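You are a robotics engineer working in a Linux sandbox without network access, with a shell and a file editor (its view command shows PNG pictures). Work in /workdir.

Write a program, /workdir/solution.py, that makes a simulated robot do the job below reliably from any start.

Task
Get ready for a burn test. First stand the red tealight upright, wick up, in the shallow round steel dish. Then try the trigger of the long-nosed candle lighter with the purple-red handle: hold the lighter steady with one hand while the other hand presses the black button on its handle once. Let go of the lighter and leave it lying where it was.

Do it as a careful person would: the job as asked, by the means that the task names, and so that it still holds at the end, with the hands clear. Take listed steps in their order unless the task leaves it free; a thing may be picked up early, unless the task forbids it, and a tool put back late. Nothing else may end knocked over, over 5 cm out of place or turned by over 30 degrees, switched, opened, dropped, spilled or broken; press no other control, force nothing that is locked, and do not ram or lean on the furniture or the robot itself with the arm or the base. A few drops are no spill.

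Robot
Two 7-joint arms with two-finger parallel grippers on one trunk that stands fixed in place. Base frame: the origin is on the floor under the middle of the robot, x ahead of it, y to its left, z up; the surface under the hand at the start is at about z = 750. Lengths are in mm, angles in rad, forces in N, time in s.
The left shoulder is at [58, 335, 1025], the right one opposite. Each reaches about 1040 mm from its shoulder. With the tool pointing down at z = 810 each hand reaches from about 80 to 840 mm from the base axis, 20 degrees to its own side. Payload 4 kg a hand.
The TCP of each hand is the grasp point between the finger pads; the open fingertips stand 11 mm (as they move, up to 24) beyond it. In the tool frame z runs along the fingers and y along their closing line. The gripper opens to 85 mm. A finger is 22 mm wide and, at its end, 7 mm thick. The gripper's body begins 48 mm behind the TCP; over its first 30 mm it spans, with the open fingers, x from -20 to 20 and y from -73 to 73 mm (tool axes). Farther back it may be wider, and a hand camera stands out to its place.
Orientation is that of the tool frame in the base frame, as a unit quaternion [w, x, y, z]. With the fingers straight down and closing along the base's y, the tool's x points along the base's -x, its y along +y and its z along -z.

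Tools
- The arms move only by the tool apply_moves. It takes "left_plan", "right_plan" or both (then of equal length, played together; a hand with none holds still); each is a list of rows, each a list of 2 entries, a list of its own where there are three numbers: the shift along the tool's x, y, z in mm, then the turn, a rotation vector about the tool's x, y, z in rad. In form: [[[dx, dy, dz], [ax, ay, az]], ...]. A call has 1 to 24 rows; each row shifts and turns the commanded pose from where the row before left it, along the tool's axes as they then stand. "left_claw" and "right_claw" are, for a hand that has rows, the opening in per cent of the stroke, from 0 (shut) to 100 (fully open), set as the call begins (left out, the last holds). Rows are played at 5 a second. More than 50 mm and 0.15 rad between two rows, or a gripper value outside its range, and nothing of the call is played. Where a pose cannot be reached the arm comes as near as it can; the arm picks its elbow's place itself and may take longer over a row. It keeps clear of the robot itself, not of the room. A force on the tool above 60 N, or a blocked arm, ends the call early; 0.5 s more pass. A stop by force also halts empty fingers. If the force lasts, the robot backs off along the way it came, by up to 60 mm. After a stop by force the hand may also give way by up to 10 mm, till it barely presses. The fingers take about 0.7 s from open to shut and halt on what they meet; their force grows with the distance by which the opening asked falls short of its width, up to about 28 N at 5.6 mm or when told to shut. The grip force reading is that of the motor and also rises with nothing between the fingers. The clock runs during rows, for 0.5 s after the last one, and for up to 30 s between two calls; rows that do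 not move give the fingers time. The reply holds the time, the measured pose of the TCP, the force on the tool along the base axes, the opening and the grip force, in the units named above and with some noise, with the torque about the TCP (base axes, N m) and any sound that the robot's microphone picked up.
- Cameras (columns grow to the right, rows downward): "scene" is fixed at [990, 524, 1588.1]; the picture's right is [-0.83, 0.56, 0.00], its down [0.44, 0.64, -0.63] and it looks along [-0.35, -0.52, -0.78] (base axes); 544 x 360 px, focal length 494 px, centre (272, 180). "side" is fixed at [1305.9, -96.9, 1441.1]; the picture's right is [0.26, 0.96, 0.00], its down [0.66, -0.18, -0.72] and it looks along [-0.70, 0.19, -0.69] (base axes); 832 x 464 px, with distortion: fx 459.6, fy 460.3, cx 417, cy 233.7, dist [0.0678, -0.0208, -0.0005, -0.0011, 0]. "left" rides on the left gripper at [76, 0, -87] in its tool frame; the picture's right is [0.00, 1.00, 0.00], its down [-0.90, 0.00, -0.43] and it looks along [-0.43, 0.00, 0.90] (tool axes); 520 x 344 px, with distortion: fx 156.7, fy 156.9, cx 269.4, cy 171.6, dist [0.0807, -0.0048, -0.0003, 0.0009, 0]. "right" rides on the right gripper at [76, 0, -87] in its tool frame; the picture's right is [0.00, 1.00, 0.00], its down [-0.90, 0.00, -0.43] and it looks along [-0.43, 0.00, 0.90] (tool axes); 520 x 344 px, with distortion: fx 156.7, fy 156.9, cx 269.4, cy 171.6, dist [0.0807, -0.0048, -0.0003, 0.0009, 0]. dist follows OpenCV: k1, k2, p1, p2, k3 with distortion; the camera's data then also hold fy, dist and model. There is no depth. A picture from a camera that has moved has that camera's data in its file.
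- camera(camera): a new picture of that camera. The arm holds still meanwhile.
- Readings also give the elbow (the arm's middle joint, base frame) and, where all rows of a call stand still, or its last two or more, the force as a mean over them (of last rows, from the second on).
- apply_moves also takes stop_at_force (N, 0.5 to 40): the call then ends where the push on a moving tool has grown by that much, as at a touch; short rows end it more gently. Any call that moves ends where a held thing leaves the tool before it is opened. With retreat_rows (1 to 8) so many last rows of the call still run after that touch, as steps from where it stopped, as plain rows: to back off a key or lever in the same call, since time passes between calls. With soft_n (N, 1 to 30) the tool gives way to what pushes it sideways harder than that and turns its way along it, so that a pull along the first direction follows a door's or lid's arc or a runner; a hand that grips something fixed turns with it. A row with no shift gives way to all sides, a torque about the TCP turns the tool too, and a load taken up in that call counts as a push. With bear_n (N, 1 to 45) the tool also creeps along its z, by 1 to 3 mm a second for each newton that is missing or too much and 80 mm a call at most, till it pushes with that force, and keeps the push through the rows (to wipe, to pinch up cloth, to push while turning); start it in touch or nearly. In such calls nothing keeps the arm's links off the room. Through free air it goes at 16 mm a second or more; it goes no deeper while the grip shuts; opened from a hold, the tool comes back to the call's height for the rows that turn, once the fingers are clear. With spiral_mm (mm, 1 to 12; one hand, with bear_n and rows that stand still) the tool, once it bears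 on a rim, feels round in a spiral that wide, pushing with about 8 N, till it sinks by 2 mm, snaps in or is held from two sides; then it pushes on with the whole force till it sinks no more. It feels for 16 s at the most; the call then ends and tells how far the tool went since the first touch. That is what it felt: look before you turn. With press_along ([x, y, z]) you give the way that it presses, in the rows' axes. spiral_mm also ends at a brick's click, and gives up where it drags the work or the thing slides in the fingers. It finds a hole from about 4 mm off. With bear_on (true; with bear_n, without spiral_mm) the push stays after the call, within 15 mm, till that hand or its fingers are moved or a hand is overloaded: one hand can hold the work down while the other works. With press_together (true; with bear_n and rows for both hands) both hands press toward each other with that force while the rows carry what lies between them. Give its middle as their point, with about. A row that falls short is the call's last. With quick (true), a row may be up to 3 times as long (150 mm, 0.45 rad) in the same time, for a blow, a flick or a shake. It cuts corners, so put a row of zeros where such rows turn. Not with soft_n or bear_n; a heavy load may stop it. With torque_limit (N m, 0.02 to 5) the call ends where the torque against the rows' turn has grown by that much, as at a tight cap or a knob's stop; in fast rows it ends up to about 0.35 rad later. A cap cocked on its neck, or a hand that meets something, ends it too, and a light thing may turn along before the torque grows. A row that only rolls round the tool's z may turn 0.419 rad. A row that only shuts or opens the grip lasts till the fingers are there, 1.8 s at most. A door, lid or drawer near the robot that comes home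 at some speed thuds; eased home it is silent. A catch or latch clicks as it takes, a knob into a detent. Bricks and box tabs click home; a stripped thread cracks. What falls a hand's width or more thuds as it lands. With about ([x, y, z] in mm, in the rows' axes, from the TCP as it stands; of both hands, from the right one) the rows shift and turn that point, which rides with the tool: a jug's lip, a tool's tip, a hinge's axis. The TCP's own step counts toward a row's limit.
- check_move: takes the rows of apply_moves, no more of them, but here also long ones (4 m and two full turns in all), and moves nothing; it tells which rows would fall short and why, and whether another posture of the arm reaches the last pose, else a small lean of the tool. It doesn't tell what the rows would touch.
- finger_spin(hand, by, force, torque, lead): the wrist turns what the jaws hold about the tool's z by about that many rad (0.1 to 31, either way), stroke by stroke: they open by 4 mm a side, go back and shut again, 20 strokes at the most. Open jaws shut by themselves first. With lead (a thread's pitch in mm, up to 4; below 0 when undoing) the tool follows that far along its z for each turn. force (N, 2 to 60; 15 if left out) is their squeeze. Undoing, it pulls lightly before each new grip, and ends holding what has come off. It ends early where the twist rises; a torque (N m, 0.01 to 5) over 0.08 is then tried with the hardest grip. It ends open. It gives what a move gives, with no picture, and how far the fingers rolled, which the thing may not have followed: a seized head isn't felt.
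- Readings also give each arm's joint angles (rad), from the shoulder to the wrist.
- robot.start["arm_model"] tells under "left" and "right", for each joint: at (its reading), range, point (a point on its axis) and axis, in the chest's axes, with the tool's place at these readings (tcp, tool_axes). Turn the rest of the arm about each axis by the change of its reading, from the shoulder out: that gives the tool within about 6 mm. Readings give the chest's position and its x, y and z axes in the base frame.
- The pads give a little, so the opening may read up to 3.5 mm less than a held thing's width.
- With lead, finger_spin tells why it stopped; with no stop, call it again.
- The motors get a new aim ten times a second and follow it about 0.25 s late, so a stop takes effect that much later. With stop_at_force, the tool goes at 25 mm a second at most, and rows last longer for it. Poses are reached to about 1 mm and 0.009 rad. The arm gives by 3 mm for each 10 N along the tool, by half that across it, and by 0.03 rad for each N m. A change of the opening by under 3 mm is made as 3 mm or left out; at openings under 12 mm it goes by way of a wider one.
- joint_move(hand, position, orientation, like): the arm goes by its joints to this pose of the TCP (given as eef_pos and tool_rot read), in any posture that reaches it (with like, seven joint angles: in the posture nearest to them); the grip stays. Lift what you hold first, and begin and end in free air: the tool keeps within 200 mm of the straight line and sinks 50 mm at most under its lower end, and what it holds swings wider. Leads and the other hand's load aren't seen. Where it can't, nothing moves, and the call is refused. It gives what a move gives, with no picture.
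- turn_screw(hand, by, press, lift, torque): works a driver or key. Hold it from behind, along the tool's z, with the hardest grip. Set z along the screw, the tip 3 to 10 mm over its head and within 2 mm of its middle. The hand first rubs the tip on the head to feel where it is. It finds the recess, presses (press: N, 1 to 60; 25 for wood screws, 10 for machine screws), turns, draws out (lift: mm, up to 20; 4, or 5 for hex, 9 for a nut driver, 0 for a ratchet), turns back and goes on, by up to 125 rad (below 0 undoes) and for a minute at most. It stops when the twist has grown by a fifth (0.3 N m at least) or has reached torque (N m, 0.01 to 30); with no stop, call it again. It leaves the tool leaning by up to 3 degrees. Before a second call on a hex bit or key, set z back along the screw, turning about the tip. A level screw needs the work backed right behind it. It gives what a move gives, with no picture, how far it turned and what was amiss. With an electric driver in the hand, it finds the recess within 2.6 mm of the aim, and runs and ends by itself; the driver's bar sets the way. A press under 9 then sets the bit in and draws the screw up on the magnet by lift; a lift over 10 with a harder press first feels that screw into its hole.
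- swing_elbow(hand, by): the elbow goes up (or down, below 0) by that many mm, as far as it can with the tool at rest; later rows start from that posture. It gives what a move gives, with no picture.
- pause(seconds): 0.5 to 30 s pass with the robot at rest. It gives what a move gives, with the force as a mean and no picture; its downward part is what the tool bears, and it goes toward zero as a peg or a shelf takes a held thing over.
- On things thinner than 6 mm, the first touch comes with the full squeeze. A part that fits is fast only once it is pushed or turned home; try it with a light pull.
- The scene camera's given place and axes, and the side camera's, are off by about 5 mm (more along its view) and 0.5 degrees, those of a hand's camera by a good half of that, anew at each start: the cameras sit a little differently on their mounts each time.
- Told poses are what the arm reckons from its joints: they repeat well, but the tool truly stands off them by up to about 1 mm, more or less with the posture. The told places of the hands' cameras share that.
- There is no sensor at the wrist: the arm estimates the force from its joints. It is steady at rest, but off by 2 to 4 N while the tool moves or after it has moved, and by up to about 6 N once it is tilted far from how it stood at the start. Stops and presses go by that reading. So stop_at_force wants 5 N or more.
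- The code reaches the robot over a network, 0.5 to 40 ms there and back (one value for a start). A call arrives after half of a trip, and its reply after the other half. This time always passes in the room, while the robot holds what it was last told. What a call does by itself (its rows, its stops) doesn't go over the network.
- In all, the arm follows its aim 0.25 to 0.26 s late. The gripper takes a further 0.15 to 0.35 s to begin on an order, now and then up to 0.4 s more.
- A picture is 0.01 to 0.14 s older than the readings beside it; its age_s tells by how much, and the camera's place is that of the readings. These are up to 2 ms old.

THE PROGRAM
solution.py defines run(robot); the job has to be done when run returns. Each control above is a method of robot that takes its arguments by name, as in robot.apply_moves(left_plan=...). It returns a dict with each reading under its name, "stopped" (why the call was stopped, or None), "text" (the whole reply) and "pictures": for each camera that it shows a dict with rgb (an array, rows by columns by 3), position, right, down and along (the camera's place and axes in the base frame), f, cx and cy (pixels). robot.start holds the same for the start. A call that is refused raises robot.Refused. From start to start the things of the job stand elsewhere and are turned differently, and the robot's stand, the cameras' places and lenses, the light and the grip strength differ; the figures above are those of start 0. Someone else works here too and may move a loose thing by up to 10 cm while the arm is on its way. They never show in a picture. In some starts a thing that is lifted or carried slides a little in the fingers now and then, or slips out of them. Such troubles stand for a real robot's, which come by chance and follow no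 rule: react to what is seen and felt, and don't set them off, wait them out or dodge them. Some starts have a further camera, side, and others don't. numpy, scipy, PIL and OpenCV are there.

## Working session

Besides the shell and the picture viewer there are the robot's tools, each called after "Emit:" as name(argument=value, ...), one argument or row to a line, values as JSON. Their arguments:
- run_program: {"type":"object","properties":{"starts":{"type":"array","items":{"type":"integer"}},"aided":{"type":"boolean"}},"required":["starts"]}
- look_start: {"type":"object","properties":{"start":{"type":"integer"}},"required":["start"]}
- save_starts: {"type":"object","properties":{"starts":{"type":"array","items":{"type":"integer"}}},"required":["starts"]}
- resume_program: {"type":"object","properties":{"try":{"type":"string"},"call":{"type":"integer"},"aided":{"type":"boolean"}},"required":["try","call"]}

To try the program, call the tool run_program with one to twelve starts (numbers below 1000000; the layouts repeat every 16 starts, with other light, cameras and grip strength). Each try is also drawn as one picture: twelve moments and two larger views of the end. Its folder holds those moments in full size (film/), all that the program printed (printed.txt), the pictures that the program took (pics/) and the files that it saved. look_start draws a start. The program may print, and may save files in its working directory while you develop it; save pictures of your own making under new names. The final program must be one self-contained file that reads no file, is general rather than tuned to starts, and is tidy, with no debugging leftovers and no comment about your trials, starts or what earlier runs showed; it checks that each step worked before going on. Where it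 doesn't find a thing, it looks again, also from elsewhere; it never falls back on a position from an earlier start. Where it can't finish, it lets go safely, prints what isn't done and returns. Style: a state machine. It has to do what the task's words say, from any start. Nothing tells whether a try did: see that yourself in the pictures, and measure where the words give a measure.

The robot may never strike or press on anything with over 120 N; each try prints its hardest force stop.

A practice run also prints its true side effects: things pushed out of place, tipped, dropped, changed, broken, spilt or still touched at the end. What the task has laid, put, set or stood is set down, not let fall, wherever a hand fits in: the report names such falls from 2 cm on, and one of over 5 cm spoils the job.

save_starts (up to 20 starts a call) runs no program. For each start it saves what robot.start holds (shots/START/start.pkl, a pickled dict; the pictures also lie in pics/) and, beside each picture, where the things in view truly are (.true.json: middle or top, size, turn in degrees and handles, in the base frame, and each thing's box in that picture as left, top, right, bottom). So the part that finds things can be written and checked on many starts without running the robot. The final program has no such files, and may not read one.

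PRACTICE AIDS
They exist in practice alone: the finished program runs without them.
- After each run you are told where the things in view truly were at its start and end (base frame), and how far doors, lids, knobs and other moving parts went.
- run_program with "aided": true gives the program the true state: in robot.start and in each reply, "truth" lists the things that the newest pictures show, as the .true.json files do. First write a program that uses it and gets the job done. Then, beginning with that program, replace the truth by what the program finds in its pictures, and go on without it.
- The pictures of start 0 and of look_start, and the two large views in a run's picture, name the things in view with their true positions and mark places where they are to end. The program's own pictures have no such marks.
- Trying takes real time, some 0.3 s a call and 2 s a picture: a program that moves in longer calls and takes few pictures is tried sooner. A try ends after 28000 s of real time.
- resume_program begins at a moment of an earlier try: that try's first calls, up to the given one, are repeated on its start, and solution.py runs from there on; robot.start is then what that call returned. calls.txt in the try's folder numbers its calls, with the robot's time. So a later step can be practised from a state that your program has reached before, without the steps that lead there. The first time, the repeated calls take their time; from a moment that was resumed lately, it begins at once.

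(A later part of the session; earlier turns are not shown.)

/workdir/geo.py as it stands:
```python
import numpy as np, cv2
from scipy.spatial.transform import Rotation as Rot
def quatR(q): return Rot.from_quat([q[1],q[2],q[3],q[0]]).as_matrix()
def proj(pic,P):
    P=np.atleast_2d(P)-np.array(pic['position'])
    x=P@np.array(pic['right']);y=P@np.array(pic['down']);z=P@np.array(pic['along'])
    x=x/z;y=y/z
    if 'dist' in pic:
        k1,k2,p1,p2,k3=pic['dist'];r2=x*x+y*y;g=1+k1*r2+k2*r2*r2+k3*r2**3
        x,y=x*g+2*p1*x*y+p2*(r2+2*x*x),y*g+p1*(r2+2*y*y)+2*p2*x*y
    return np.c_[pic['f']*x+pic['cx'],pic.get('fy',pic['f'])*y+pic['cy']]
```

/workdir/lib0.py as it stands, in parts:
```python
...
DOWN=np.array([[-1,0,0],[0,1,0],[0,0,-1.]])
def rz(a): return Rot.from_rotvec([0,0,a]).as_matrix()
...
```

```bash
cd /workdir; ls runs/003_start12 runs/003_start12/pics | head -40; head -c 7000 runs/003_start12/printed.txt | tail -c 6000; head -20 runs/003_start12/calls.txt
```

```text
runs/003_start12:
calls.txt
exp1.pkl
film
film.png
pics
printed.txt
solution.py

runs/003_start12/pics:
000_left.json
000_left.png
000_right.json
000_right.png
000_scene.json
000_scene.png
000_side.json
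000_side.png
005_side.json
005_side.png
007_side.json
007_side.png
009_side.json
009_side.png
012_side.json
012_side.png
014_side.json
014_side.png
018_side.json
018_side.png
020_side.json
020_side.png
022_side.json
022_side.png
025_side.json
025_side.png
027_side.json
027_side.png
031_left.json
031_left.png
: [[869.0, 315.0, 801.0]], 'moves': 'turns', 'axis': [0.0, 0.0, -1.0], 'pivot': [867.0, 246.0, 751.0], 'now': 2.0, 'shut_open': [90.0, 0.0]}, {'name': 'candle pack', 'centre': [916.0, 210.0, 760.0], 'size': [80.0, 75.0, 17.0], 'yaw': 0.0, 'tilt': 0, 'foot_top_z': [752.0, 769.0]}, {'name': 'steel test dish', 'centre': [773.0, -107.0, 757.0], 'size': [112.0, 109.0, 14.0], 'yaw': 105.0, 'tilt': 0, 'foot_top_z': [750.0, 764.0]}, {'name': 'candle pack', 'centre': [913.0, 129.0, 760.0], 'size': [80.0, 75.0, 17.0], 'yaw': 2.0, 'tilt': 0, 'foot_top_z': [752.0, 769.0]}]
CHECK ok {'stopped': None, 'text': 'every row is in reach', 'every row is in reach': '', 'truth': [{'name': 'tealight', 'centre': [561.0, 101.0, 757.0], 'size': [38.0, 38.0, 15.0], 'yaw': 47.0, 'tilt': 0, 'foot_top_z': [750.0, 765.0]}, {'name': 'burn dish', 'top': [773.0, -107.0, 754.0], 'size': [71.0, 71.0], 'yaw': 105.0}, {'name': 'candle lighter', 'centre': [689.0, 209.0, 763.0], 'size': [205.0, 24.0, 26.0], 'yaw': 110.0, 'tilt': 0, 'foot_top_z': [750.0, 776.0]}, {'name': 'lighter button', 'centre': [694.0, 193.0, 779.0], 'handles': [[694.0, 193.0, 782.0]], 'moves': 'slides', 'axis': [0.0, 0.0, -1.0], 'now': -0.0, 'shut_open': [0.0, 3.0]}, {'name': 'spent tealight cup', 'centre': [780.0, 178.0, 757.0], 'size': [38.0, 38.0, 15.0], 'yaw': -90.0, 'tilt': 0, 'foot_top_z': [750.0, 765.0]}, {'name': 'open box left side flap', 'centre': [837.0, 396.0, 755.0], 'handles': [[802.0, 379.0, 759.0]], 'moves': 'turns', 'axis':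 [0.0, 1.0, 0.0], 'pivot': [870.0, 319.0, 751.0], 'now': 7.0, 'shut_open': [90.0, 0.0]}, {'name': 'open box left corner flap', 'centre': [868.0, 281.0, 786.0], 'handles': [[869.0, 315.0, 801.0]], 'moves': 'turns', 'axis': [0.0, 0.0, -1.0], 'pivot': [867.0, 246.0, 751.0], 'now': 2.0, 'shut_open': [90.0, 0.0]}, {'name': 'candle pack', 'centre': [916.0, 210.0, 760.0], 'size': [80.0, 75.0, 17.0], 'yaw': 0.0, 'tilt': 0, 'foot_top_z': [752.0, 769.0]}, {'name': 'steel test dish', 'centre': [773.0, -107.0, 757.0], 'size': [112.0, 109.0, 14.0], 'yaw': 105.0, 'tilt': 0, 'foot_top_z': [750.0, 764.0]}, {'name': 'candle pack', 'centre': [913.0, 129.0, 760.0], 'size': [80.0, 75.0, 17.0], 'yaw': 2.0, 'tilt': 0, 'foot_top_z': [752.0, 769.0]}], 'pictures': {}}
CHECK far {'stopped': None, 'text': 'left hand would fall short: row 5, 6, 7, 8, 9, 10, 11 (row 5: joint 4, 7 at its end (1 is at the shoulder); short by 5.0 mm and 0.0 rad; no clear posture reaches the last pose from here)', 'left hand would fall short': 'row 5, 6, 7, 8, 9, 10, 11 (row 5: joint 4, 7 at its end (1 is at the shoulder); short by 5.0 mm and 0.0 rad; no clear posture reaches the last pose from here)', 'truth': [{'name': 'tealight', 'centre': [561.0, 101.0, 757.0], 'size': [38.0, 38.0, 15.0], 'yaw': 47.0, 'tilt': 0, 'foot_top_z': [750.0, 765.0]}, {'name': 'burn dish', 'top': [773.0, -107.0, 754.0], 'size': [71.0, 71.0], 'yaw': 105.0}, {'name': 'candle lighter', 'centre': [689.0, 209.0, 763.0], 'size': [205.0, 24.0, 26.0], 'yaw': 110.0, 'tilt': 0, 'foot_top_z': [750.0, 776.0]}, {'name': 'lighter button', 'centre': [694.0, 193.0, 779.0], 'handles': [[694.0, 193.0, 782.0]], 'moves': 'slides', 'axis': [0.0, 0.0, -1.0], 'now': -0.0, 'shut_open': [0.0, 3.0]}, {'name': 'spent tealight cup', 'centre': [780.0, 178.0, 757.0], 'size':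 [38.0, 38.0, 15.0], 'yaw': -90.0, 'tilt': 0, 'foot_top_z': [750.0, 765.0]}, {'name': 'open box left side flap', 'centre': [837.0, 396.0, 755.0], 'handles': [[802.0, 379.0, 759.0]], 'moves': 'turns', 'axis': [0.0, 1.0, 0.0], 'pivot': [870.0, 319.0, 751.0], 'now': 7.0, 'shut_open': [90.0, 0.0]}, {'name': 'open box left corner flap', 'centre': [868.0, 281.0, 786.0], 'handles': [[869.0, 315.0, 801.0]], 'moves': 'turns', 'axis': [0.0, 0.0, -1.0], 'pivot': [867.0, 246.0, 751.0], 'now': 2.0, 'shut_open': [90.0, 0.0]}, {'name': 'candle pack', 'centre': [916.0, 210.0, 760.0], 'size': [80.0, 75.0, 17.0], 'yaw': 0.0, 'tilt': 0, 'foot_top_z': [752.0, 769.0]}, {'name': 'steel test dish', 'centre': [773.0, -107.0, 757.0], 'size': [112.0, 109.0, 14.0], 'yaw': 105.0, 'tilt': 0, 'foot_top_z': [750.0, 764.0]}, {'name': 'candle pack', 'centre': [913.0, 129.0, 760.0], 'size': [80.0, 75.0, 17.0], 'yaw': 2.0, 'tilt': 0, 'foot_top_z': [752.0, 769.0]}], 'pictures': {}}
CHECK other {'stopped': None, 'text': 'left hand would fall short: row 8, 9 (row 8: the arm would meet the other arm; short by 29.0 mm and 0.0 rad; no clear posture reaches the last pose from here; it does with the tool turned by [-0.262, 0.0, 0.0] rad about the base axes)', 'left hand would fall short': 'row 8, 9 (row 8: the arm would meet the other arm; short by 29.0 mm and 0.0 rad; no clear posture reaches the last pose from here; it does with the tool turned by [-0.262, 0.0, 0.0] rad about the base axes)', 'truth': [{'name': 'tealight', 'centre': [561.0, 101.0, 757.0], 'size': [38.0, 38.0, 15.0], 'yaw': 47.0, 'tilt': 0, 'foot_top_z': [750.0, 765.0]}, {'name': 'burn dish', 'top': [773.0, -107.0, 754.0], 'size': [71.0, 71.0], 'yaw': 105.0}, {'name': 'candle lighter', 'centre': [689.0, 209.0, 763.0], 'size': [205.0, 24.0, 26.0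], 'yaw': 110.0, 'tilt': 0, 'foot_top_z': [750.0, 776.0]}, {'name': 'lighter button', 'centre': [694.0, 193.0, 779.0], 'handles': [[694.0, 193.0, 782.0]], 'moves': 'slides', 'axis': [0.0, 0.0, -1.0], 'now': -0.0, 'shut_open': [0.0, 3.0]}, {'name': 'spent tealight cup', 'centre': [780.0, 178.0, 757.0], 'size': [38.0, 38.0, 15.0], 'yaw': -90.0, 'tilt': 0, 'foot_top_z': [750.0, 765.0]}, {'name': 'open box left side flap', 'centre': [837.0, 396.0, 755.0], 'handles': [[802.0, 379.0, 759.0]], 'moves': 'turns', 'axis': [0.0, 1.0, 0.0], 'pivot': [870.0, 319.0, 751.0], 'now': 7.0, 'shut_open': [90.0, 0.0]}, {'name': 'open box left corner flap', 'centre': [868.0, 281.0, 786.0], 'handles': [[869.0, 315.0, 801.0]], 'moves': 'turns', 'axis': [0.0, 0.0, -1.0], 'pivot': [867.0, 246.0, 751.0], 'now': 2.0, 'shut_open': [90.0, 0.0]}, {'name': 'candle pack', 'centre': [916.0, 210.0, 760.0], 'size': [80.01 0.0 s check_move
2 0.1 s check_move
3 0.1 s check_move
4 1.4 s apply_moves
5 1.4 s camera
6 3.1 s apply_moves
7 3.1 s camera
8 4.8 s apply_moves
9 4.8 s camera
10 6.5 s apply_moves
11 6.5 s camera
12 8.3 s apply_moves
13 8.3 s camera
14 11.2 s apply_moves
15 14.1 s apply_moves
16 14.1 s camera
17 15.8 s apply_moves
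18 15.8 s camera
19 17.5 s apply_moves
20 17.6 s camera
```

```bash
cd /workdir; grep -v truth runs/003_start12/printed.txt | cut -c1-260 | sed -n 2,50p; python3 - <<'E'
import pickle,json,cv2,numpy as np
from PIL import Image
from geo import *
L=pickle.load(open('runs/003_start12/exp1.pkl','rb'))
ims=[]
for tag,c,s in L[:10]:
    h='left'
    p=np.array(s[h+'_eef_pos']);R=quatR(s[h+'_tool_rot']);pic=s['pictures'][c]
    cx,cy=proj(pic,p-R[:,2]*70)[0].astype(int)
    im=np.pad(pic['rgb'],((200,200),(200,200),(0,0)))[cy+200-90:cy+200+90,cx+200-90:cx+200+90]
    im=(255*(im/255.)**0.55).astype(np.uint8)
    im=cv2.resize(im,(396,396),interpolation=cv2.INTER_CUBIC)
    for v,col in [([0,0,0],(255,0,0)),([76,0,-87],(0,255,0)),([-60,0,-87],(0,0,255))]:
        u=(proj(pic,p+R@np.array(v))[0]-[cx-90,cy-90])*2.2
        cv2.circle(im,tuple(u.astype(int)),3,col,-1)
    ims.append(im)
Image.fromarray(np.vstack([np.hstack(ims[:5]),np.hstack(ims[5:])])).save('v/m3.png')
ims=[cv2.resize(s['pictures'][c]['rgb'],None,fx=1.7,fy=1.7,interpolation=cv2.INTER_CUBIC) for tag,c,s in L[10:13]+L[-1:]]
Image.fromarray(np.vstack([np.hstack(ims[:2]),np.hstack(ims[2:])])).save('v/m2.png')
E
```

```text
[-0.78170226 -0.158354   -0.60321272]
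0 None [-0.117, 0.74, -0.997, 1.161, 0.606, 1.531, 2.375] []
-0.8 None [-0.056, 0.674, -0.805, 1.169, 0.469, 1.471, 1.665] []
-1.57 None [0.016, 0.639, -0.642, 1.168, 0.368, 1.452, 0.965] []
-2.35 None [0.103, 0.599, -0.454, 1.171, 0.25, 1.424, 0.274] []
-3.14 None [0.199, 0.572, -0.262, 1.18, 0.138, 1.407, -0.442] []
0 None [-0.117, 0.744, -1.004, 1.154, 0.609, 1.539, 2.375] []
-0.8 None [-0.052, 0.679, -0.81, 1.168, 0.475, 1.478, 1.662] []
-1.57 None [0.023, 0.628, -0.621, 1.173, 0.351, 1.44, 0.974] []
-2.35 None [0.099, 0.6, -0.464, 1.171, 0.258, 1.426, 0.265] []
-3.14 None [0.194, 0.572, -0.274, 1.178, 0.145, 1.408, -0.447] []
t: 21.0
left_eef_pos: [560.0, 150.4, 1020.6]
left_tool_rot: [0.002, 1.0, 0.0, 0.0]
left_contact_force: [-0.7, -0.5, -0.4]
left_moment: [0.1, -0.1, -0.14]
left_opening: 0.0
left_grasp_force: 32.5
left_joint angles: [0.194, 0.572, -0.274, 1.178, 0.145, 1.408, -0.447]
left_elbow: [283.1, 291.9, 1380.1]
right_eef_pos: [450.9, -87.0, 1064.3]
right_tool_rot: [0.0, -0.001, 1.0, 0.001]
right_contact_force: [1.0, 3.0, -0.6]
right_moment: [-0.49, 0.28, 0.11]
right_opening: 85.2
right_grasp_force: 0.2
right_joint angles: [0.354, 0.382, -0.302, 1.342, 0.11, 1.433, 2.492]
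right_elbow: [207.0, -282.2, 1416.0]
left joints allow a turn about the tool's z of: [4.014, -2.967]
chest position: [-0.0, -0.0, 1024.7]
chest axes: [[1.0, 0.0, 0.0], [0.0, 1.0, 0.0], [0.0, 0.0, 1.0]]
0 [693.5, 193.3, 811.4] [0.3, 0.3, -0.4] None [-0.0] []
1 [693.4, 193.1, 810.2] [-0.5, 0.1, 0.3] None [-0.0] []
2 [693.4, 193.2, 809.3] [0.4, 0.1, 0.1] None [-0.0] []
3 [693.5, 192.9, 808.1] [-0.3, 0.9, 0.1] None [-0.0] []
4 [693.4, 193.1, 807.2] [0.3, 1.2, 0.3] None [-0.0] []
5 [693.4, 193.0, 805.9] [1.0, 2.1, 0.7] None [-0.0] []
6 [693.7, 192.8, 805.5] [0.1, 1.6, 2.5] None [-0.0] []
7 [693.6, 192.9, 805.5] [-0.1, 2.0, 3.5] None [-0.0] []
8 [693.6, 192.9, 805.4] [-0.5, 2.3, 5.0] None [-0.0] []
9 [693.6, 192.8, 805.4] [-1.3, 2.3, 6.4] None [-0.0] []
10 [693.7, 192.8, 805.6] [-1.9, 2.6, 7.7] None [0.1] []
11 [693.8, 192.8, 805.4] [-2.4, 2.6, 8.8] None [0.3] []
12 [693.9, 192.7, 805.1] [-2.5, 2.3, 10.3] None [0.5] []
13 [693.9, 192.7, 804.6] [-2.5, 2.2, 12.4] None [0.8] []
14 [694.0, 192.6, 804.6] [-2.7, 2.2, 12.2] None [0.8] []
15 [694.0, 192.7, 804.3] [-3.0, 2.4, 12.9] None [1.0] []
16 [694.1, 192.7, 804.1] [-3.3, 2.5, 14.4] None [1.3] []
17 [694.3, 192.6, 804.0] [-3.7, 2.7, 14.7] None [1.3] []Traceback (most recent call last):
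  File "<stdin>", line 8, in <module>
KeyError: 'left_eef_pos'
```

View /workdir/v/m3.png

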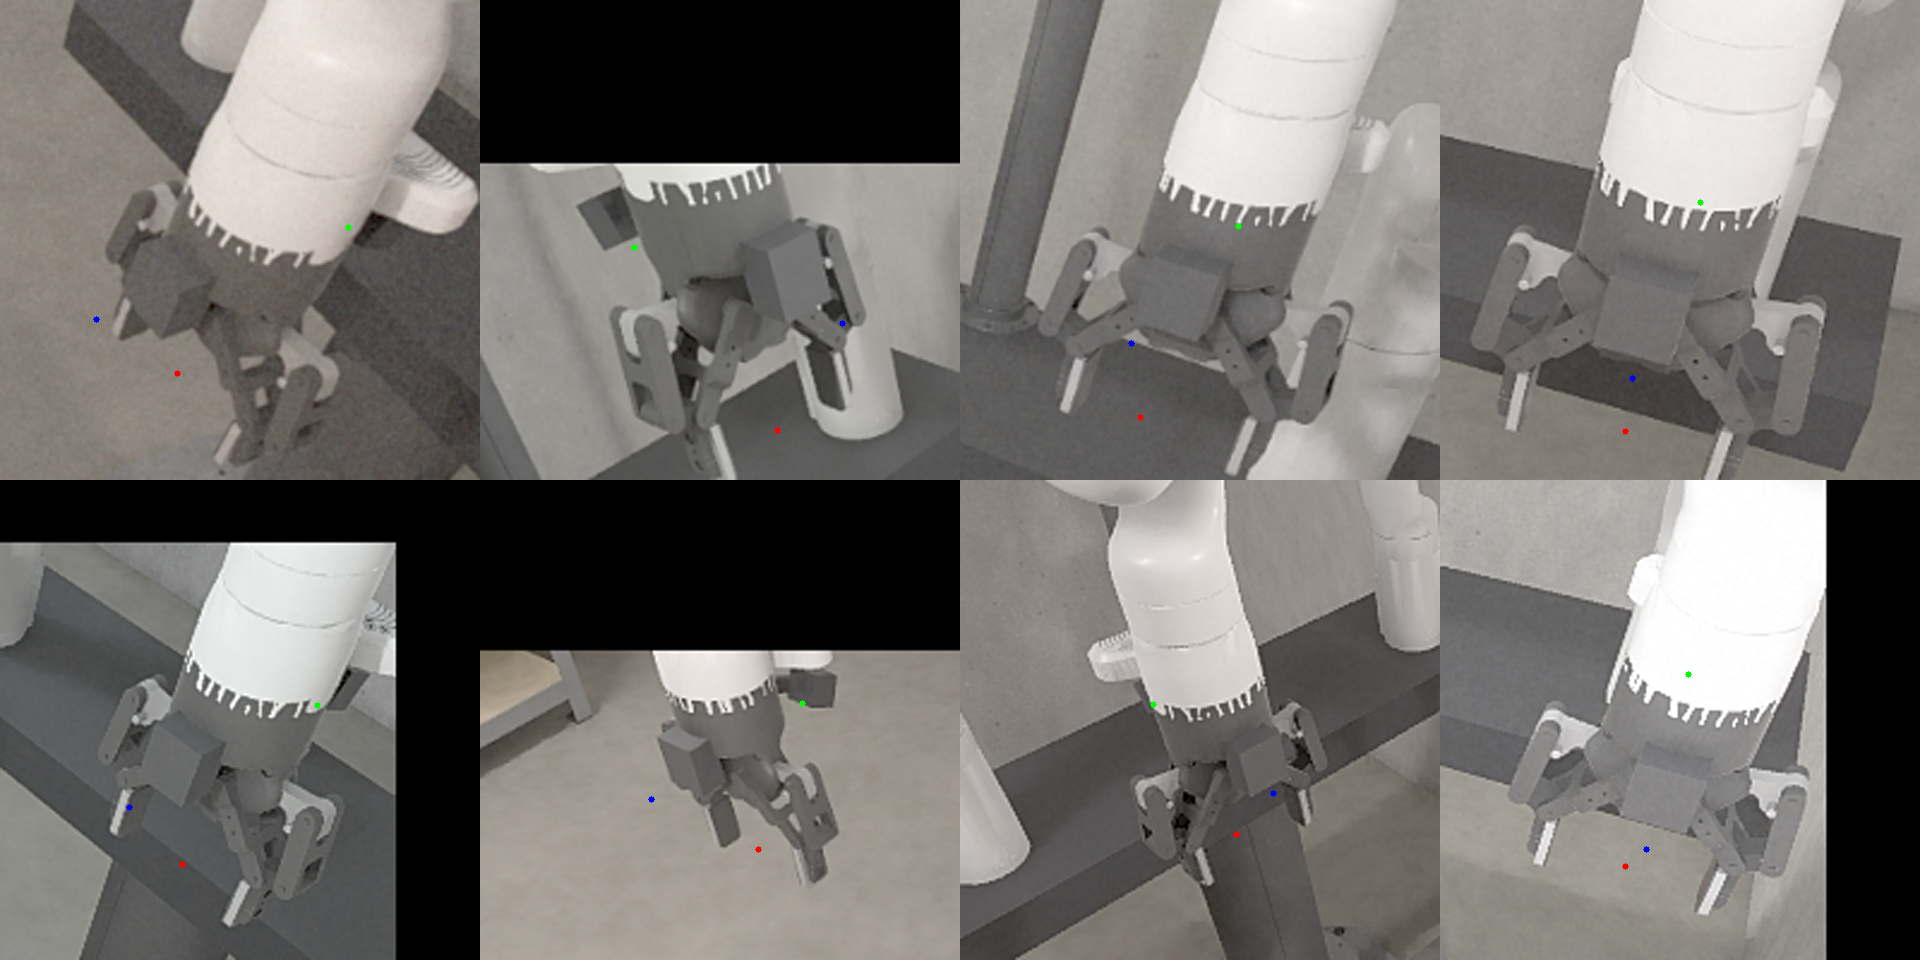

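View /workdir/v/m2.png

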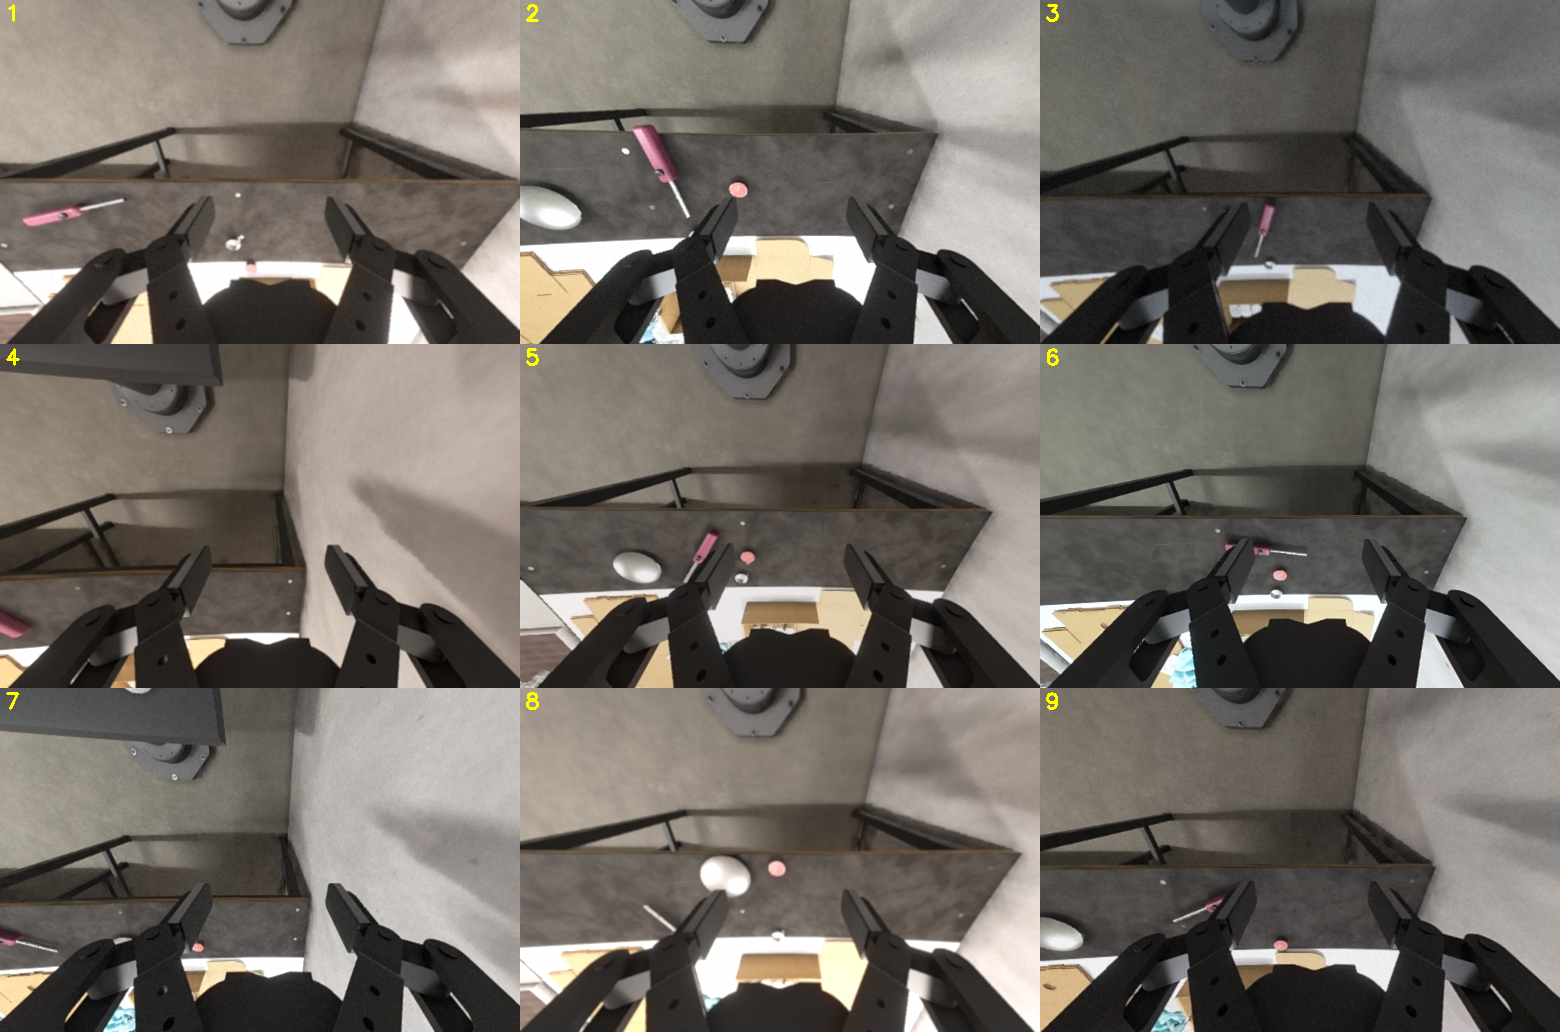

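```bash
cd /workdir; python3 - <<'E'
import pickle,json,cv2,numpy as np
from PIL import Image
from geo import *
from lib0 import *
L=pickle.load(open('runs/003_start12/exp1.pkl','rb'))
print(L[0][2].keys(), L[0][2]['text'])
ims=[]
for (tag,c,s),a in zip(L[:10],[0,-0.8,-1.57,-2.35,-3.14]*2):
    p=np.array([560,150,1020.]);R=rz(-a)@DOWN;pic=s['pictures'][c]
    cx,cy=proj(pic,p-R[:,2]*70)[0].astype(int)
    im=np.pad(pic['rgb'],((200,200),(200,200),(0,0)))[cy+200-90:cy+200+90,cx+200-90:cx+200+90]
    im=(255*(im/255.)**0.55).astype(np.uint8)
    im=cv2.resize(im,(396,396),interpolation=cv2.INTER_CUBIC)
    for v,col in [([0,0,0],(255,0,0)),([76,0,-87],(0,255,0)),([-60,0,-87],(0,0,255))]:
        u=(proj(pic,p+R@np.array(v))[0]-[cx-90,cy-90])*2.2
        cv2.circle(im,tuple(u.astype(int)),3,col,-1)
    ims.append(im)
Image.fromarray(np.vstack([np.hstack(ims[:5]),np.hstack(ims[5:])])).save('v/m3.png')
ims=[cv2.resize(s['pictures'][c]['rgb'],None,fx=1.5,fy=1.5,interpolation=cv2.INTER_CUBIC) for tag,c,s in L[10:13]+L[-1:]]
Image.fromarray(np.vstack([np.hstack(ims[:2]),np.hstack(ims[2:])])).save('v/m2.png')
E
```

```text
dict_keys(['stopped', 'text', 'taken', 'truth', 'pictures']) taken
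```

View /workdir/v/m3.png

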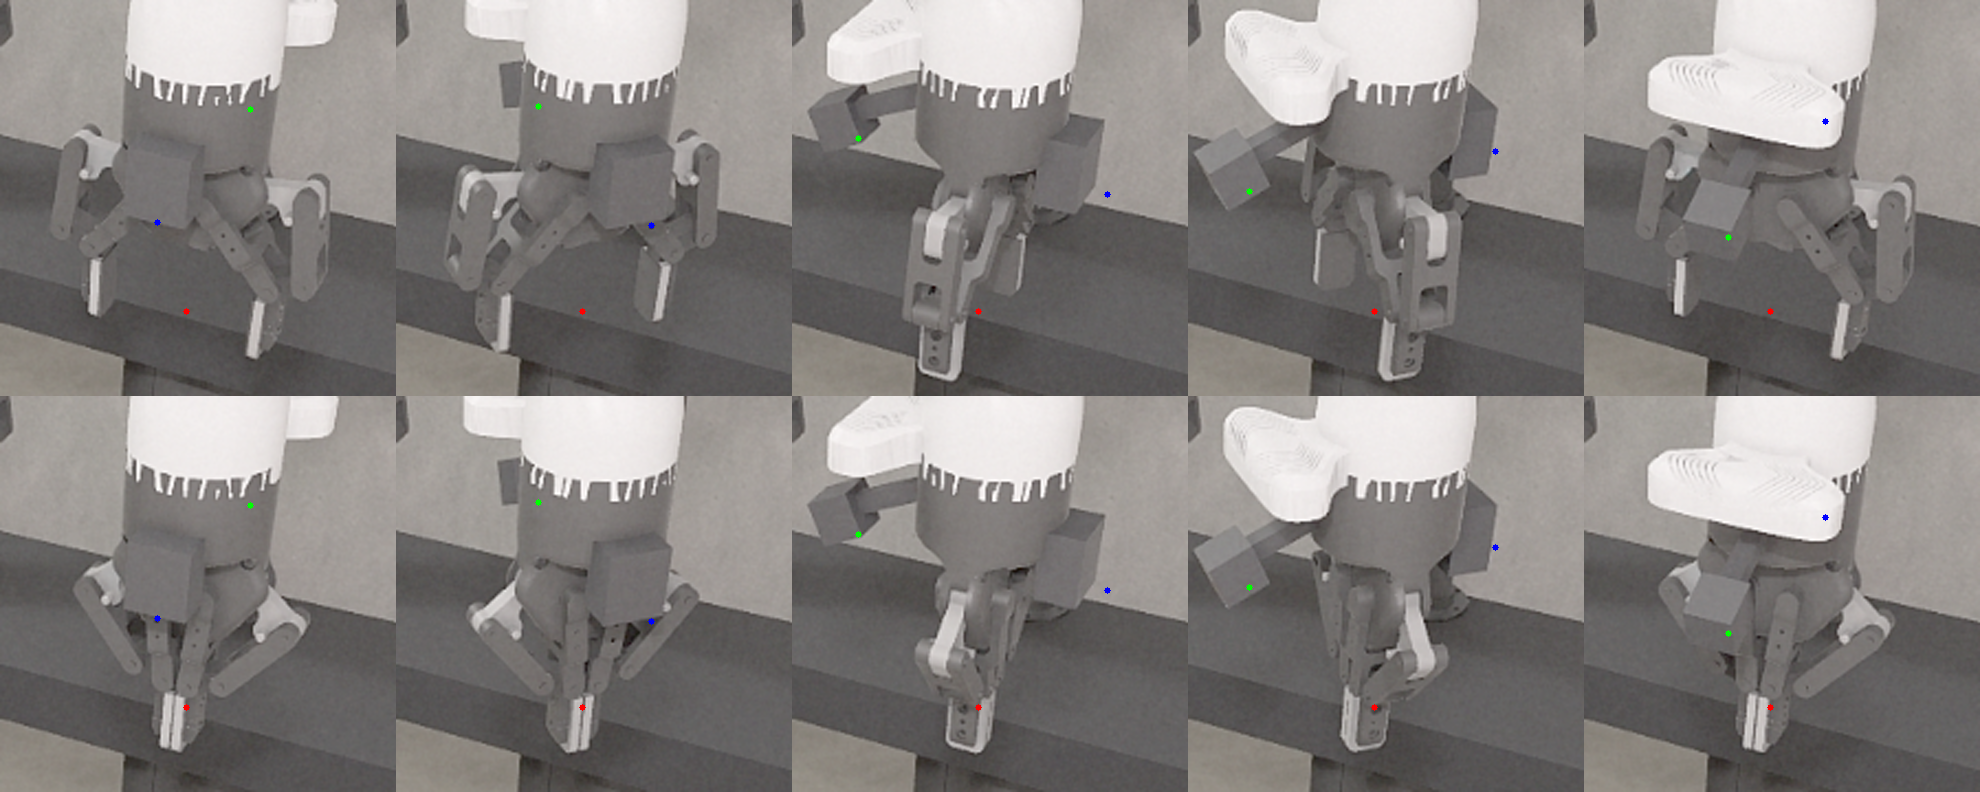

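View /workdir/v/m2.png

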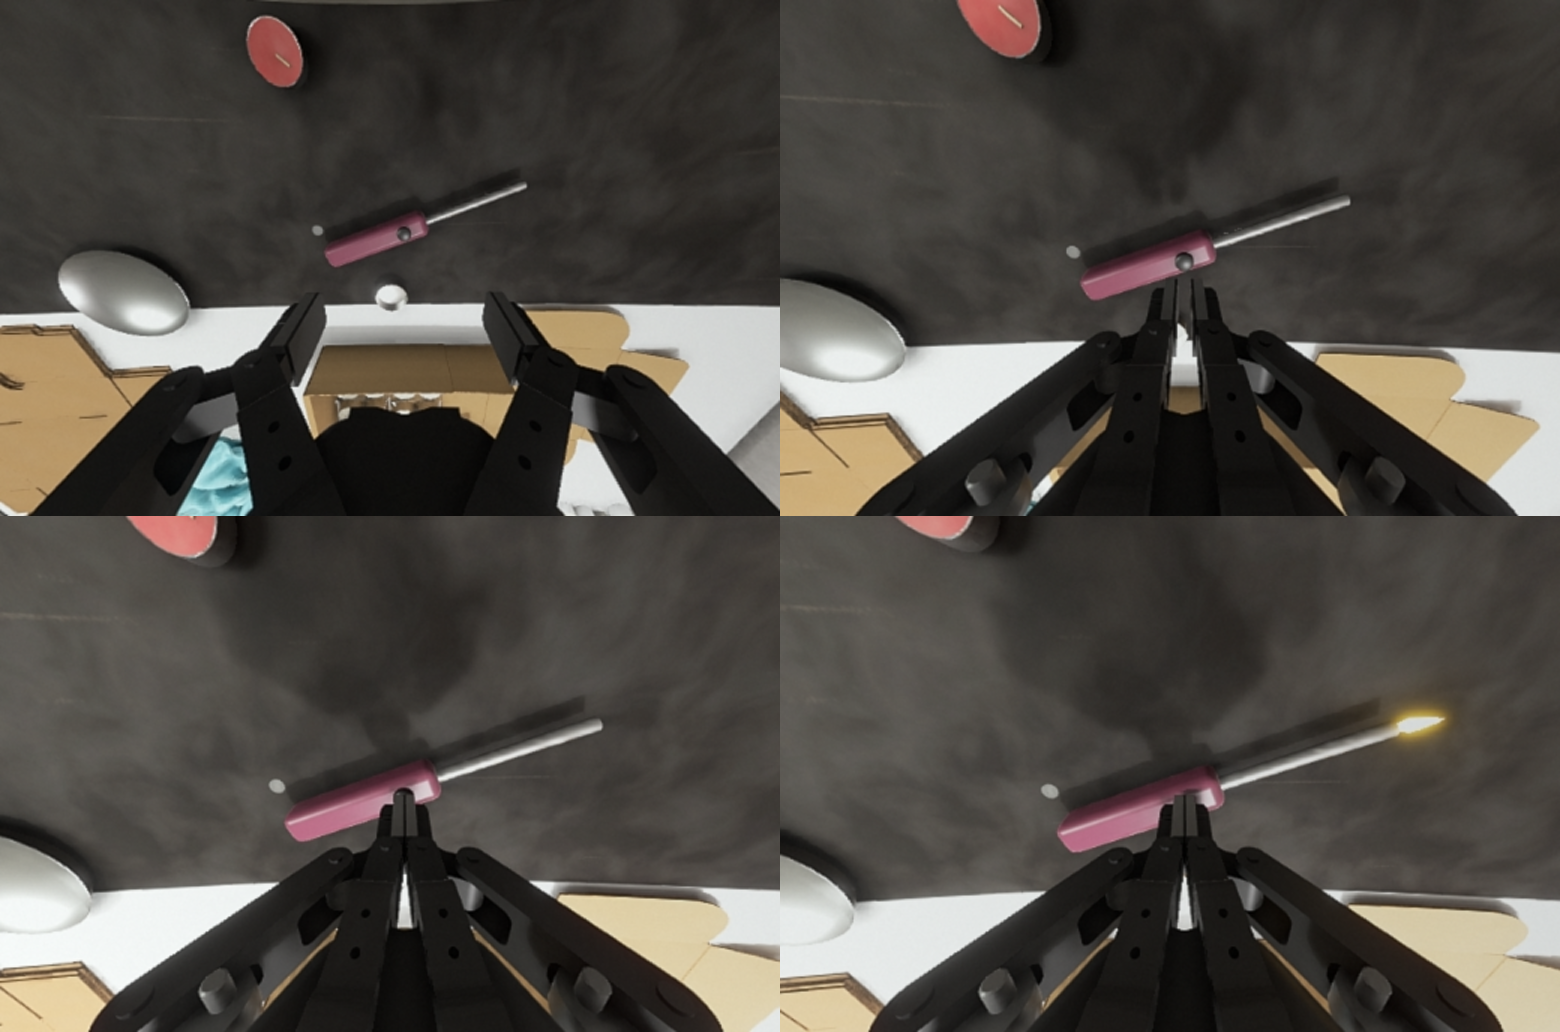

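```bash
cd /workdir; python3 - <<'E'
import pickle,json,cv2,numpy as np,glob
from geo import *
L=pickle.load(open('runs/003_start12/exp1.pkl','rb'))
seen={}
for tag,c,s in L:
    for t in s['truth']: seen[t['name']]=t
for n,t in seen.items(): print(n,t.get('centre'),t.get('size'),t.get('foot_top_z'))
for i in range(20):
    s=pickle.load(open(f'shots/{i}/start.pkl','rb'))
    T={t['name']:t for t in json.load(open(f'shots/{i}/pics/000_scene.true.json'))['things']}
    out=f'{i:2d} '
    for h in('left','right'):
        p=np.array(s[h+'_eef_pos']);R=quatR(s[h+'_tool_rot']);pic=s['pictures'][h]
        out+=str(np.round(R.T@(pic['position']-p),1))+str(np.round(R.T@pic['along'],3))
    a=np.radians(T['candle lighter']['yaw']);d=np.array([np.cos(a),np.sin(a),0])
    for c in ('scene','side','left','right'):
        pic=s['pictures'][c];hsv=cv2.cvtColor(pic['rgb'].astype(np.float32)/255,cv2.COLOR_RGB2HSV)
        out+=' | '
        for P in (np.array(T['tealight']['centre'])+[0,0,8],np.array(T['candle lighter']['centre'])-60*d+[0,0,5]):
            u=proj(pic,P)[0].astype(int)
            w=hsv[max(0,u[1]-7):u[1]+8,max(0,u[0]-7):u[0]+8].reshape(-1,3)
            w=w[(w[:,1]>0.25)&(w[:,2]>.2)&((w[:,0]>300)|(w[:,0]<20))]
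            if len(w)>10: out+=' %4d %.2f %.2f;'%(np.median((w[:,0]+180)%360-180),np.median(w[:,1]),np.median(w[:,2]))
            else: out+=' '*15+';'
    print(out)
E
```

```text
tealight [561.0, 101.0, 757.0] [38.0, 38.0, 15.0] [750.0, 765.0]
burn dish None [71.0, 71.0] None
candle lighter [690.0, 208.0, 763.0] [205.0, 24.0, 26.0] [750.0, 776.0]
lighter button [696.0, 193.0, 776.0] None None
spent tealight cup [780.0, 178.0, 757.0] [38.0, 38.0, 15.0] [750.0, 765.0]
open box left corner flap [868.0, 281.0, 786.0] None None
steel test dish [773.0, -107.0, 757.0] [112.0, 109.0, 14.0] [750.0, 764.0]
candle pack [1020.0, 207.0, 760.0] [80.0, 75.0, 17.0] [752.0, 769.0]
open box left side flap [837.0, 396.0, 755.0] None None
open cardboard box [969.0, 164.0, 785.0] [207.0, 169.0, 70.0] [750.0, 820.0]
open box back wall [969.0, 284.0, 751.0] None None
open box lid [969.0, 399.0, 751.0] None None
open box right corner flap [1048.0, 272.0, 786.0] None None
 0 [ 77.5  -0.9 -86.1][-0.431  0.     0.902][ 74.4   0.  -86.7][-0.43   0.     0.903] |     2 0.55 0.76;  -20 0.42 0.49; |     2 0.50 0.75;  -20 0.43 0.48; |     3 0.28 0.84;  -18 0.39 0.60; |     7 0.41 0.92;  -11 0.38 0.73;
 1 [ 77.1  -0.6 -85.9][-0.432  0.     0.902][ 74.9  -0.1 -86.5][-0.432  0.001  0.902] |     4 0.55 0.80;  -14 0.45 0.51; |     4 0.56 0.83;  -10 0.36 0.55; |    10 0.29 0.46;  -17 0.34 0.91; |                ;  -10 0.41 0.58;
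 2 [ 76.9  -0.6 -86. ][-0.43  -0.001  0.903][ 74.6   0.  -86.8][-0.43  -0.001  0.903] |     2 0.48 1.00;  -19 0.47 0.76; |     2 0.57 0.68;  -17 0.49 0.42; |     2 0.30 0.99;  -19 0.33 0.80; |     5 0.29 0.98;  -16 0.30 0.82;
 3 [ 76.9  -0.6 -86. ][-0.431 -0.002  0.903][ 74.3  -0.2 -86.6][-0.43  -0.001  0.903] |     3 0.56 0.64;  -19 0.46 0.44; |     3 0.57 0.84;  -17 0.48 0.58; |                ;  -28 0.31 0.58; |     4 0.30 0.27;  -18 0.33 0.72;
 4 [ 76.9  -0.5 -86. ][-0.43  -0.     0.903][ 74.5  -0.2 -86.6][-0.43   0.     0.903] |     2 0.53 0.74;  -18 0.45 0.50; |     3 0.54 0.90;  -14 0.40 0.66; |                ;  -11 0.48 0.35; |     6 0.27 0.90;               ;
 5 [ 77.3  -0.8 -86.2][-0.431  0.     0.902][ 74.7   0.2 -86.5][-0.431 -0.001  0.902] |     2 0.58 0.74;  -17 0.47 0.49; |     1 0.50 0.85;  -23 0.44 0.59; |     5 0.35 0.85;  -17 0.38 0.74; |     7 0.32 0.95;  -15 0.45 0.41;
 6 [ 77.2  -0.8 -86.1][-0.432 -0.     0.902][ 74.6  -0.2 -86.4][-0.431 -0.001  0.903] |     3 0.45 0.91;  -20 0.45 0.65; |     3 0.54 0.89;  -18 0.44 0.60; |     1 0.28 0.90;               ; |                ;               ;
 7 [ 77.   -0.8 -86.1][-0.43  -0.001  0.903][ 75.    0.  -86.4][-0.431 -0.     0.903] |     4 0.49 0.91;  -15 0.40 0.67; |     2 0.48 0.72;  -18 0.47 0.51; |     2 0.33 0.85;  -17 0.45 0.27; |                ;  -17 0.31 0.80;
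 8 [ 77.2  -0.7 -86.1][-0.43  -0.002  0.903][ 74.4  -0.1 -86.2][-0.43  -0.003  0.903] |     2 0.54 0.79;  -17 0.40 0.61; |     1 0.54 0.71;  -24 0.40 0.49; |     6 0.27 0.98;               ; |     6 0.34 0.98;  -14 0.26 0.94;
 9 [ 77.4  -0.5 -86.4][-0.43   0.     0.903][ 74.5  -0.4 -86.5][-0.429  0.001  0.903] |     1 0.51 0.71;  -20 0.47 0.46; |     0 0.52 0.81;  -23 0.44 0.52; |     0 0.32 0.86;               ; |                ;  -16 0.41 0.56;
10 [ 77.   -0.7 -86.3][-0.429 -0.001  0.903][ 75.    0.1 -86.3][-0.43   0.001  0.903] |     3 0.52 0.74;  -19 0.47 0.53; |     4 0.59 0.79;  -14 0.48 0.52; |     7 0.31 0.89;  -15 0.36 0.72; |     6 0.34 0.99;  -17 0.39 0.79;
11 [ 77.1  -0.4 -86. ][-0.431  0.001  0.903][ 74.6  -0.1 -86.9][-0.429  0.     0.903] |     4 0.58 0.77;  -13 0.47 0.50; |     4 0.59 0.84;  -14 0.49 0.56; |     7 0.37 0.95;  -14 0.37 0.70; |     7 0.29 0.98;  -16 0.41 0.85;
12 [ 76.7  -0.7 -86.1][-0.429  0.001  0.903][ 74.7  -0.2 -86.5][-0.429 -0.001  0.903] |     3 0.60 0.81;  -16 0.49 0.58; |     3 0.57 0.78;  -16 0.48 0.60; |     5 0.34 0.89;  -15 0.39 0.30; |                ;   -9 0.36 0.30;
13 [ 77.   -0.8 -86.2][-0.431  0.002  0.902][ 74.6  -0.1 -86.4][-0.431  0.002  0.902] |     3 0.55 0.74;  -17 0.48 0.49; |     2 0.52 0.80;  -19 0.48 0.56; |                ;  -16 0.31 0.88; |                ;  -20 0.32 0.62;
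14 [ 77.3  -0.5 -86.4][-0.43   0.001  0.903][ 74.4   0.  -86.5][-0.431  0.001  0.902] |     3 0.55 0.77;  -15 0.47 0.49; |     3 0.57 0.76;  -16 0.50 0.50; |    10 0.32 0.66;  -11 0.42 0.85; |                ;  -19 0.40 0.79;
15 [ 77.3  -0.5 -86.4][-0.428  0.001  0.904][ 74.4  -0.1 -86.2][-0.429  0.     0.903] |     4 0.59 0.76;  -14 0.49 0.53; |     5 0.54 0.81;  -13 0.46 0.56; |     5 0.42 0.83;   -7 0.46 0.36; |     8 0.27 0.99;  -15 0.36 0.75;
16 [ 76.6  -0.5 -84.5][-0.431 -0.002  0.902][ 74.8   0.2 -86.5][-0.431 -0.002  0.902] |     5 0.52 0.80;  -13 0.45 0.53; |     4 0.59 0.73;  -14 0.48 0.52; |     6 0.27 0.79;  -15 0.41 0.58; |     6 0.30 0.91;  -12 0.38 0.48;
17 [ 77.2  -0.4 -86.2][-0.431  0.     0.902][ 74.6  -0.2 -86.5][-0.431  0.001  0.902] |     2 0.52 0.80;  -18 0.45 0.53; |     0 0.50 0.76;  -20 0.42 0.50; |                ;               ; |                ;  -12 0.41 0.58;
18 [ 77.5  -0.8 -86.2][-0.431 -0.001  0.902][ 74.8   0.3 -86.5][-0.431 -0.002  0.902] |     2 0.59 0.80;  -15 0.53 0.49; |     0 0.53 0.68;  -24 0.42 0.45; |     5 0.29 0.98;  -15 0.40 0.69; |     3 0.33 0.98;  -19 0.39 0.82;
19 [ 77.3  -0.7 -86.3][-0.43   0.     0.903][ 74.6  -0.1 -86.3][-0.431  0.001  0.902] |     2 0.57 0.63;  -18 0.49 0.37; |     2 0.56 0.75;  -20 0.50 0.40; |     4 0.46 0.74;  -15 0.34 0.57; |     5 0.29 0.98;  -16 0.37 0.79;
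```

```bash
cd /workdir; python3 - <<'E'
import pickle,json,cv2,numpy as np,glob
from geo import *
from PIL import Image
ims=[]
for i in [0,1,2,3,4,7,8,9,13,15]:
  for c in ('scene','side'):
    s=pickle.load(open(f'shots/{i}/start.pkl','rb'))
    pic=s['pictures'][c]
    xs=np.arange(1200,450,-4.);ys=np.arange(850,-700,-4.)
    X,Y=np.meshgrid(xs,ys,indexing='ij')
    uv=proj(pic,np.c_[X.ravel(),Y.ravel(),np.full(X.size,750.)]).astype(np.float32).reshape(*X.shape,2)
    im=cv2.remap(pic['rgb'],uv[...,0],uv[...,1],cv2.INTER_LINEAR)
    for y in (600,700): im[:,int((850-y)/4)]=(255,255,0)
    for x in (600,900): im[int((1200-x)/4),::3]=(0,255,0)
    cv2.putText(im,str(i),(5,20),0,0.7,(255,255,0),2)
    ims.append(im)
Image.fromarray(np.vstack([np.hstack(ims[k:k+4]) for k in range(0,20,4)])).save('v/m1.png')
E
```

```text
(no output)
```

View /workdir/v/m1.png

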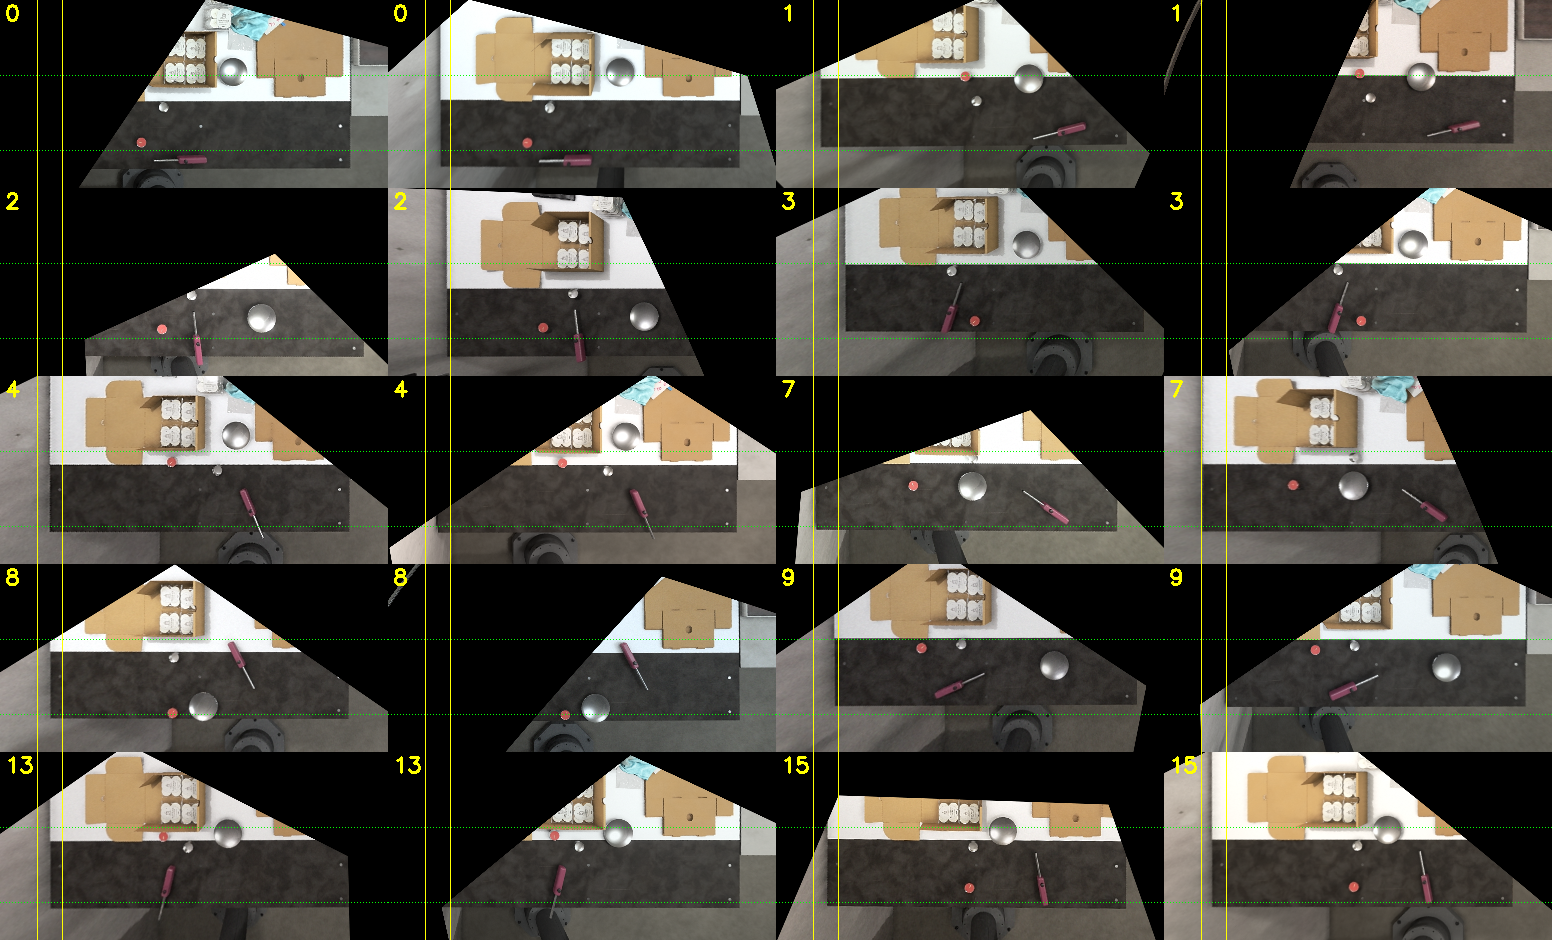

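```bash
cd /workdir; python3 - <<'E'
import pickle,json,cv2,numpy as np,glob,itertools
from geo import *
from PIL import Image
ims=[]
for i,h in [(0,'left'),(2,'left'),(3,'left'),(4,'left'),(8,'right'),(12,'right')]:
    s=pickle.load(open(f'shots/{i}/start.pkl','rb'))
    pic=s['pictures'][h];p=np.array(s[h+'_eef_pos']);R=quatR(s[h+'_tool_rot'])
    K=3.5
    im=pic['rgb'][180:344,130:410]
    im=(255*(im/255.)**0.6).astype(np.uint8)
    im=cv2.resize(im,None,fx=K,fy=K,interpolation=cv2.INTER_CUBIC)
    for sg in(-1,1):
        c=np.array(list(itertools.product([-11,11],[sg*42.65,sg*49.65],[-26.5,11])))
        u=(proj(pic,p+c@R.T)-[130,180]+.5)*K
        for a in range(8):
            for b in range(a):
                if bin(a^b).count('1')==1: cv2.line(im,tuple(u[a].astype(int)),tuple(u[b].astype(int)),(0,255,0),1)
    ims.append(im)
Image.fromarray(np.vstack([np.hstack(ims[k:k+2]) for k in range(0,6,2)])).save('v/m1.png')
E
```

```text
(no output)
```

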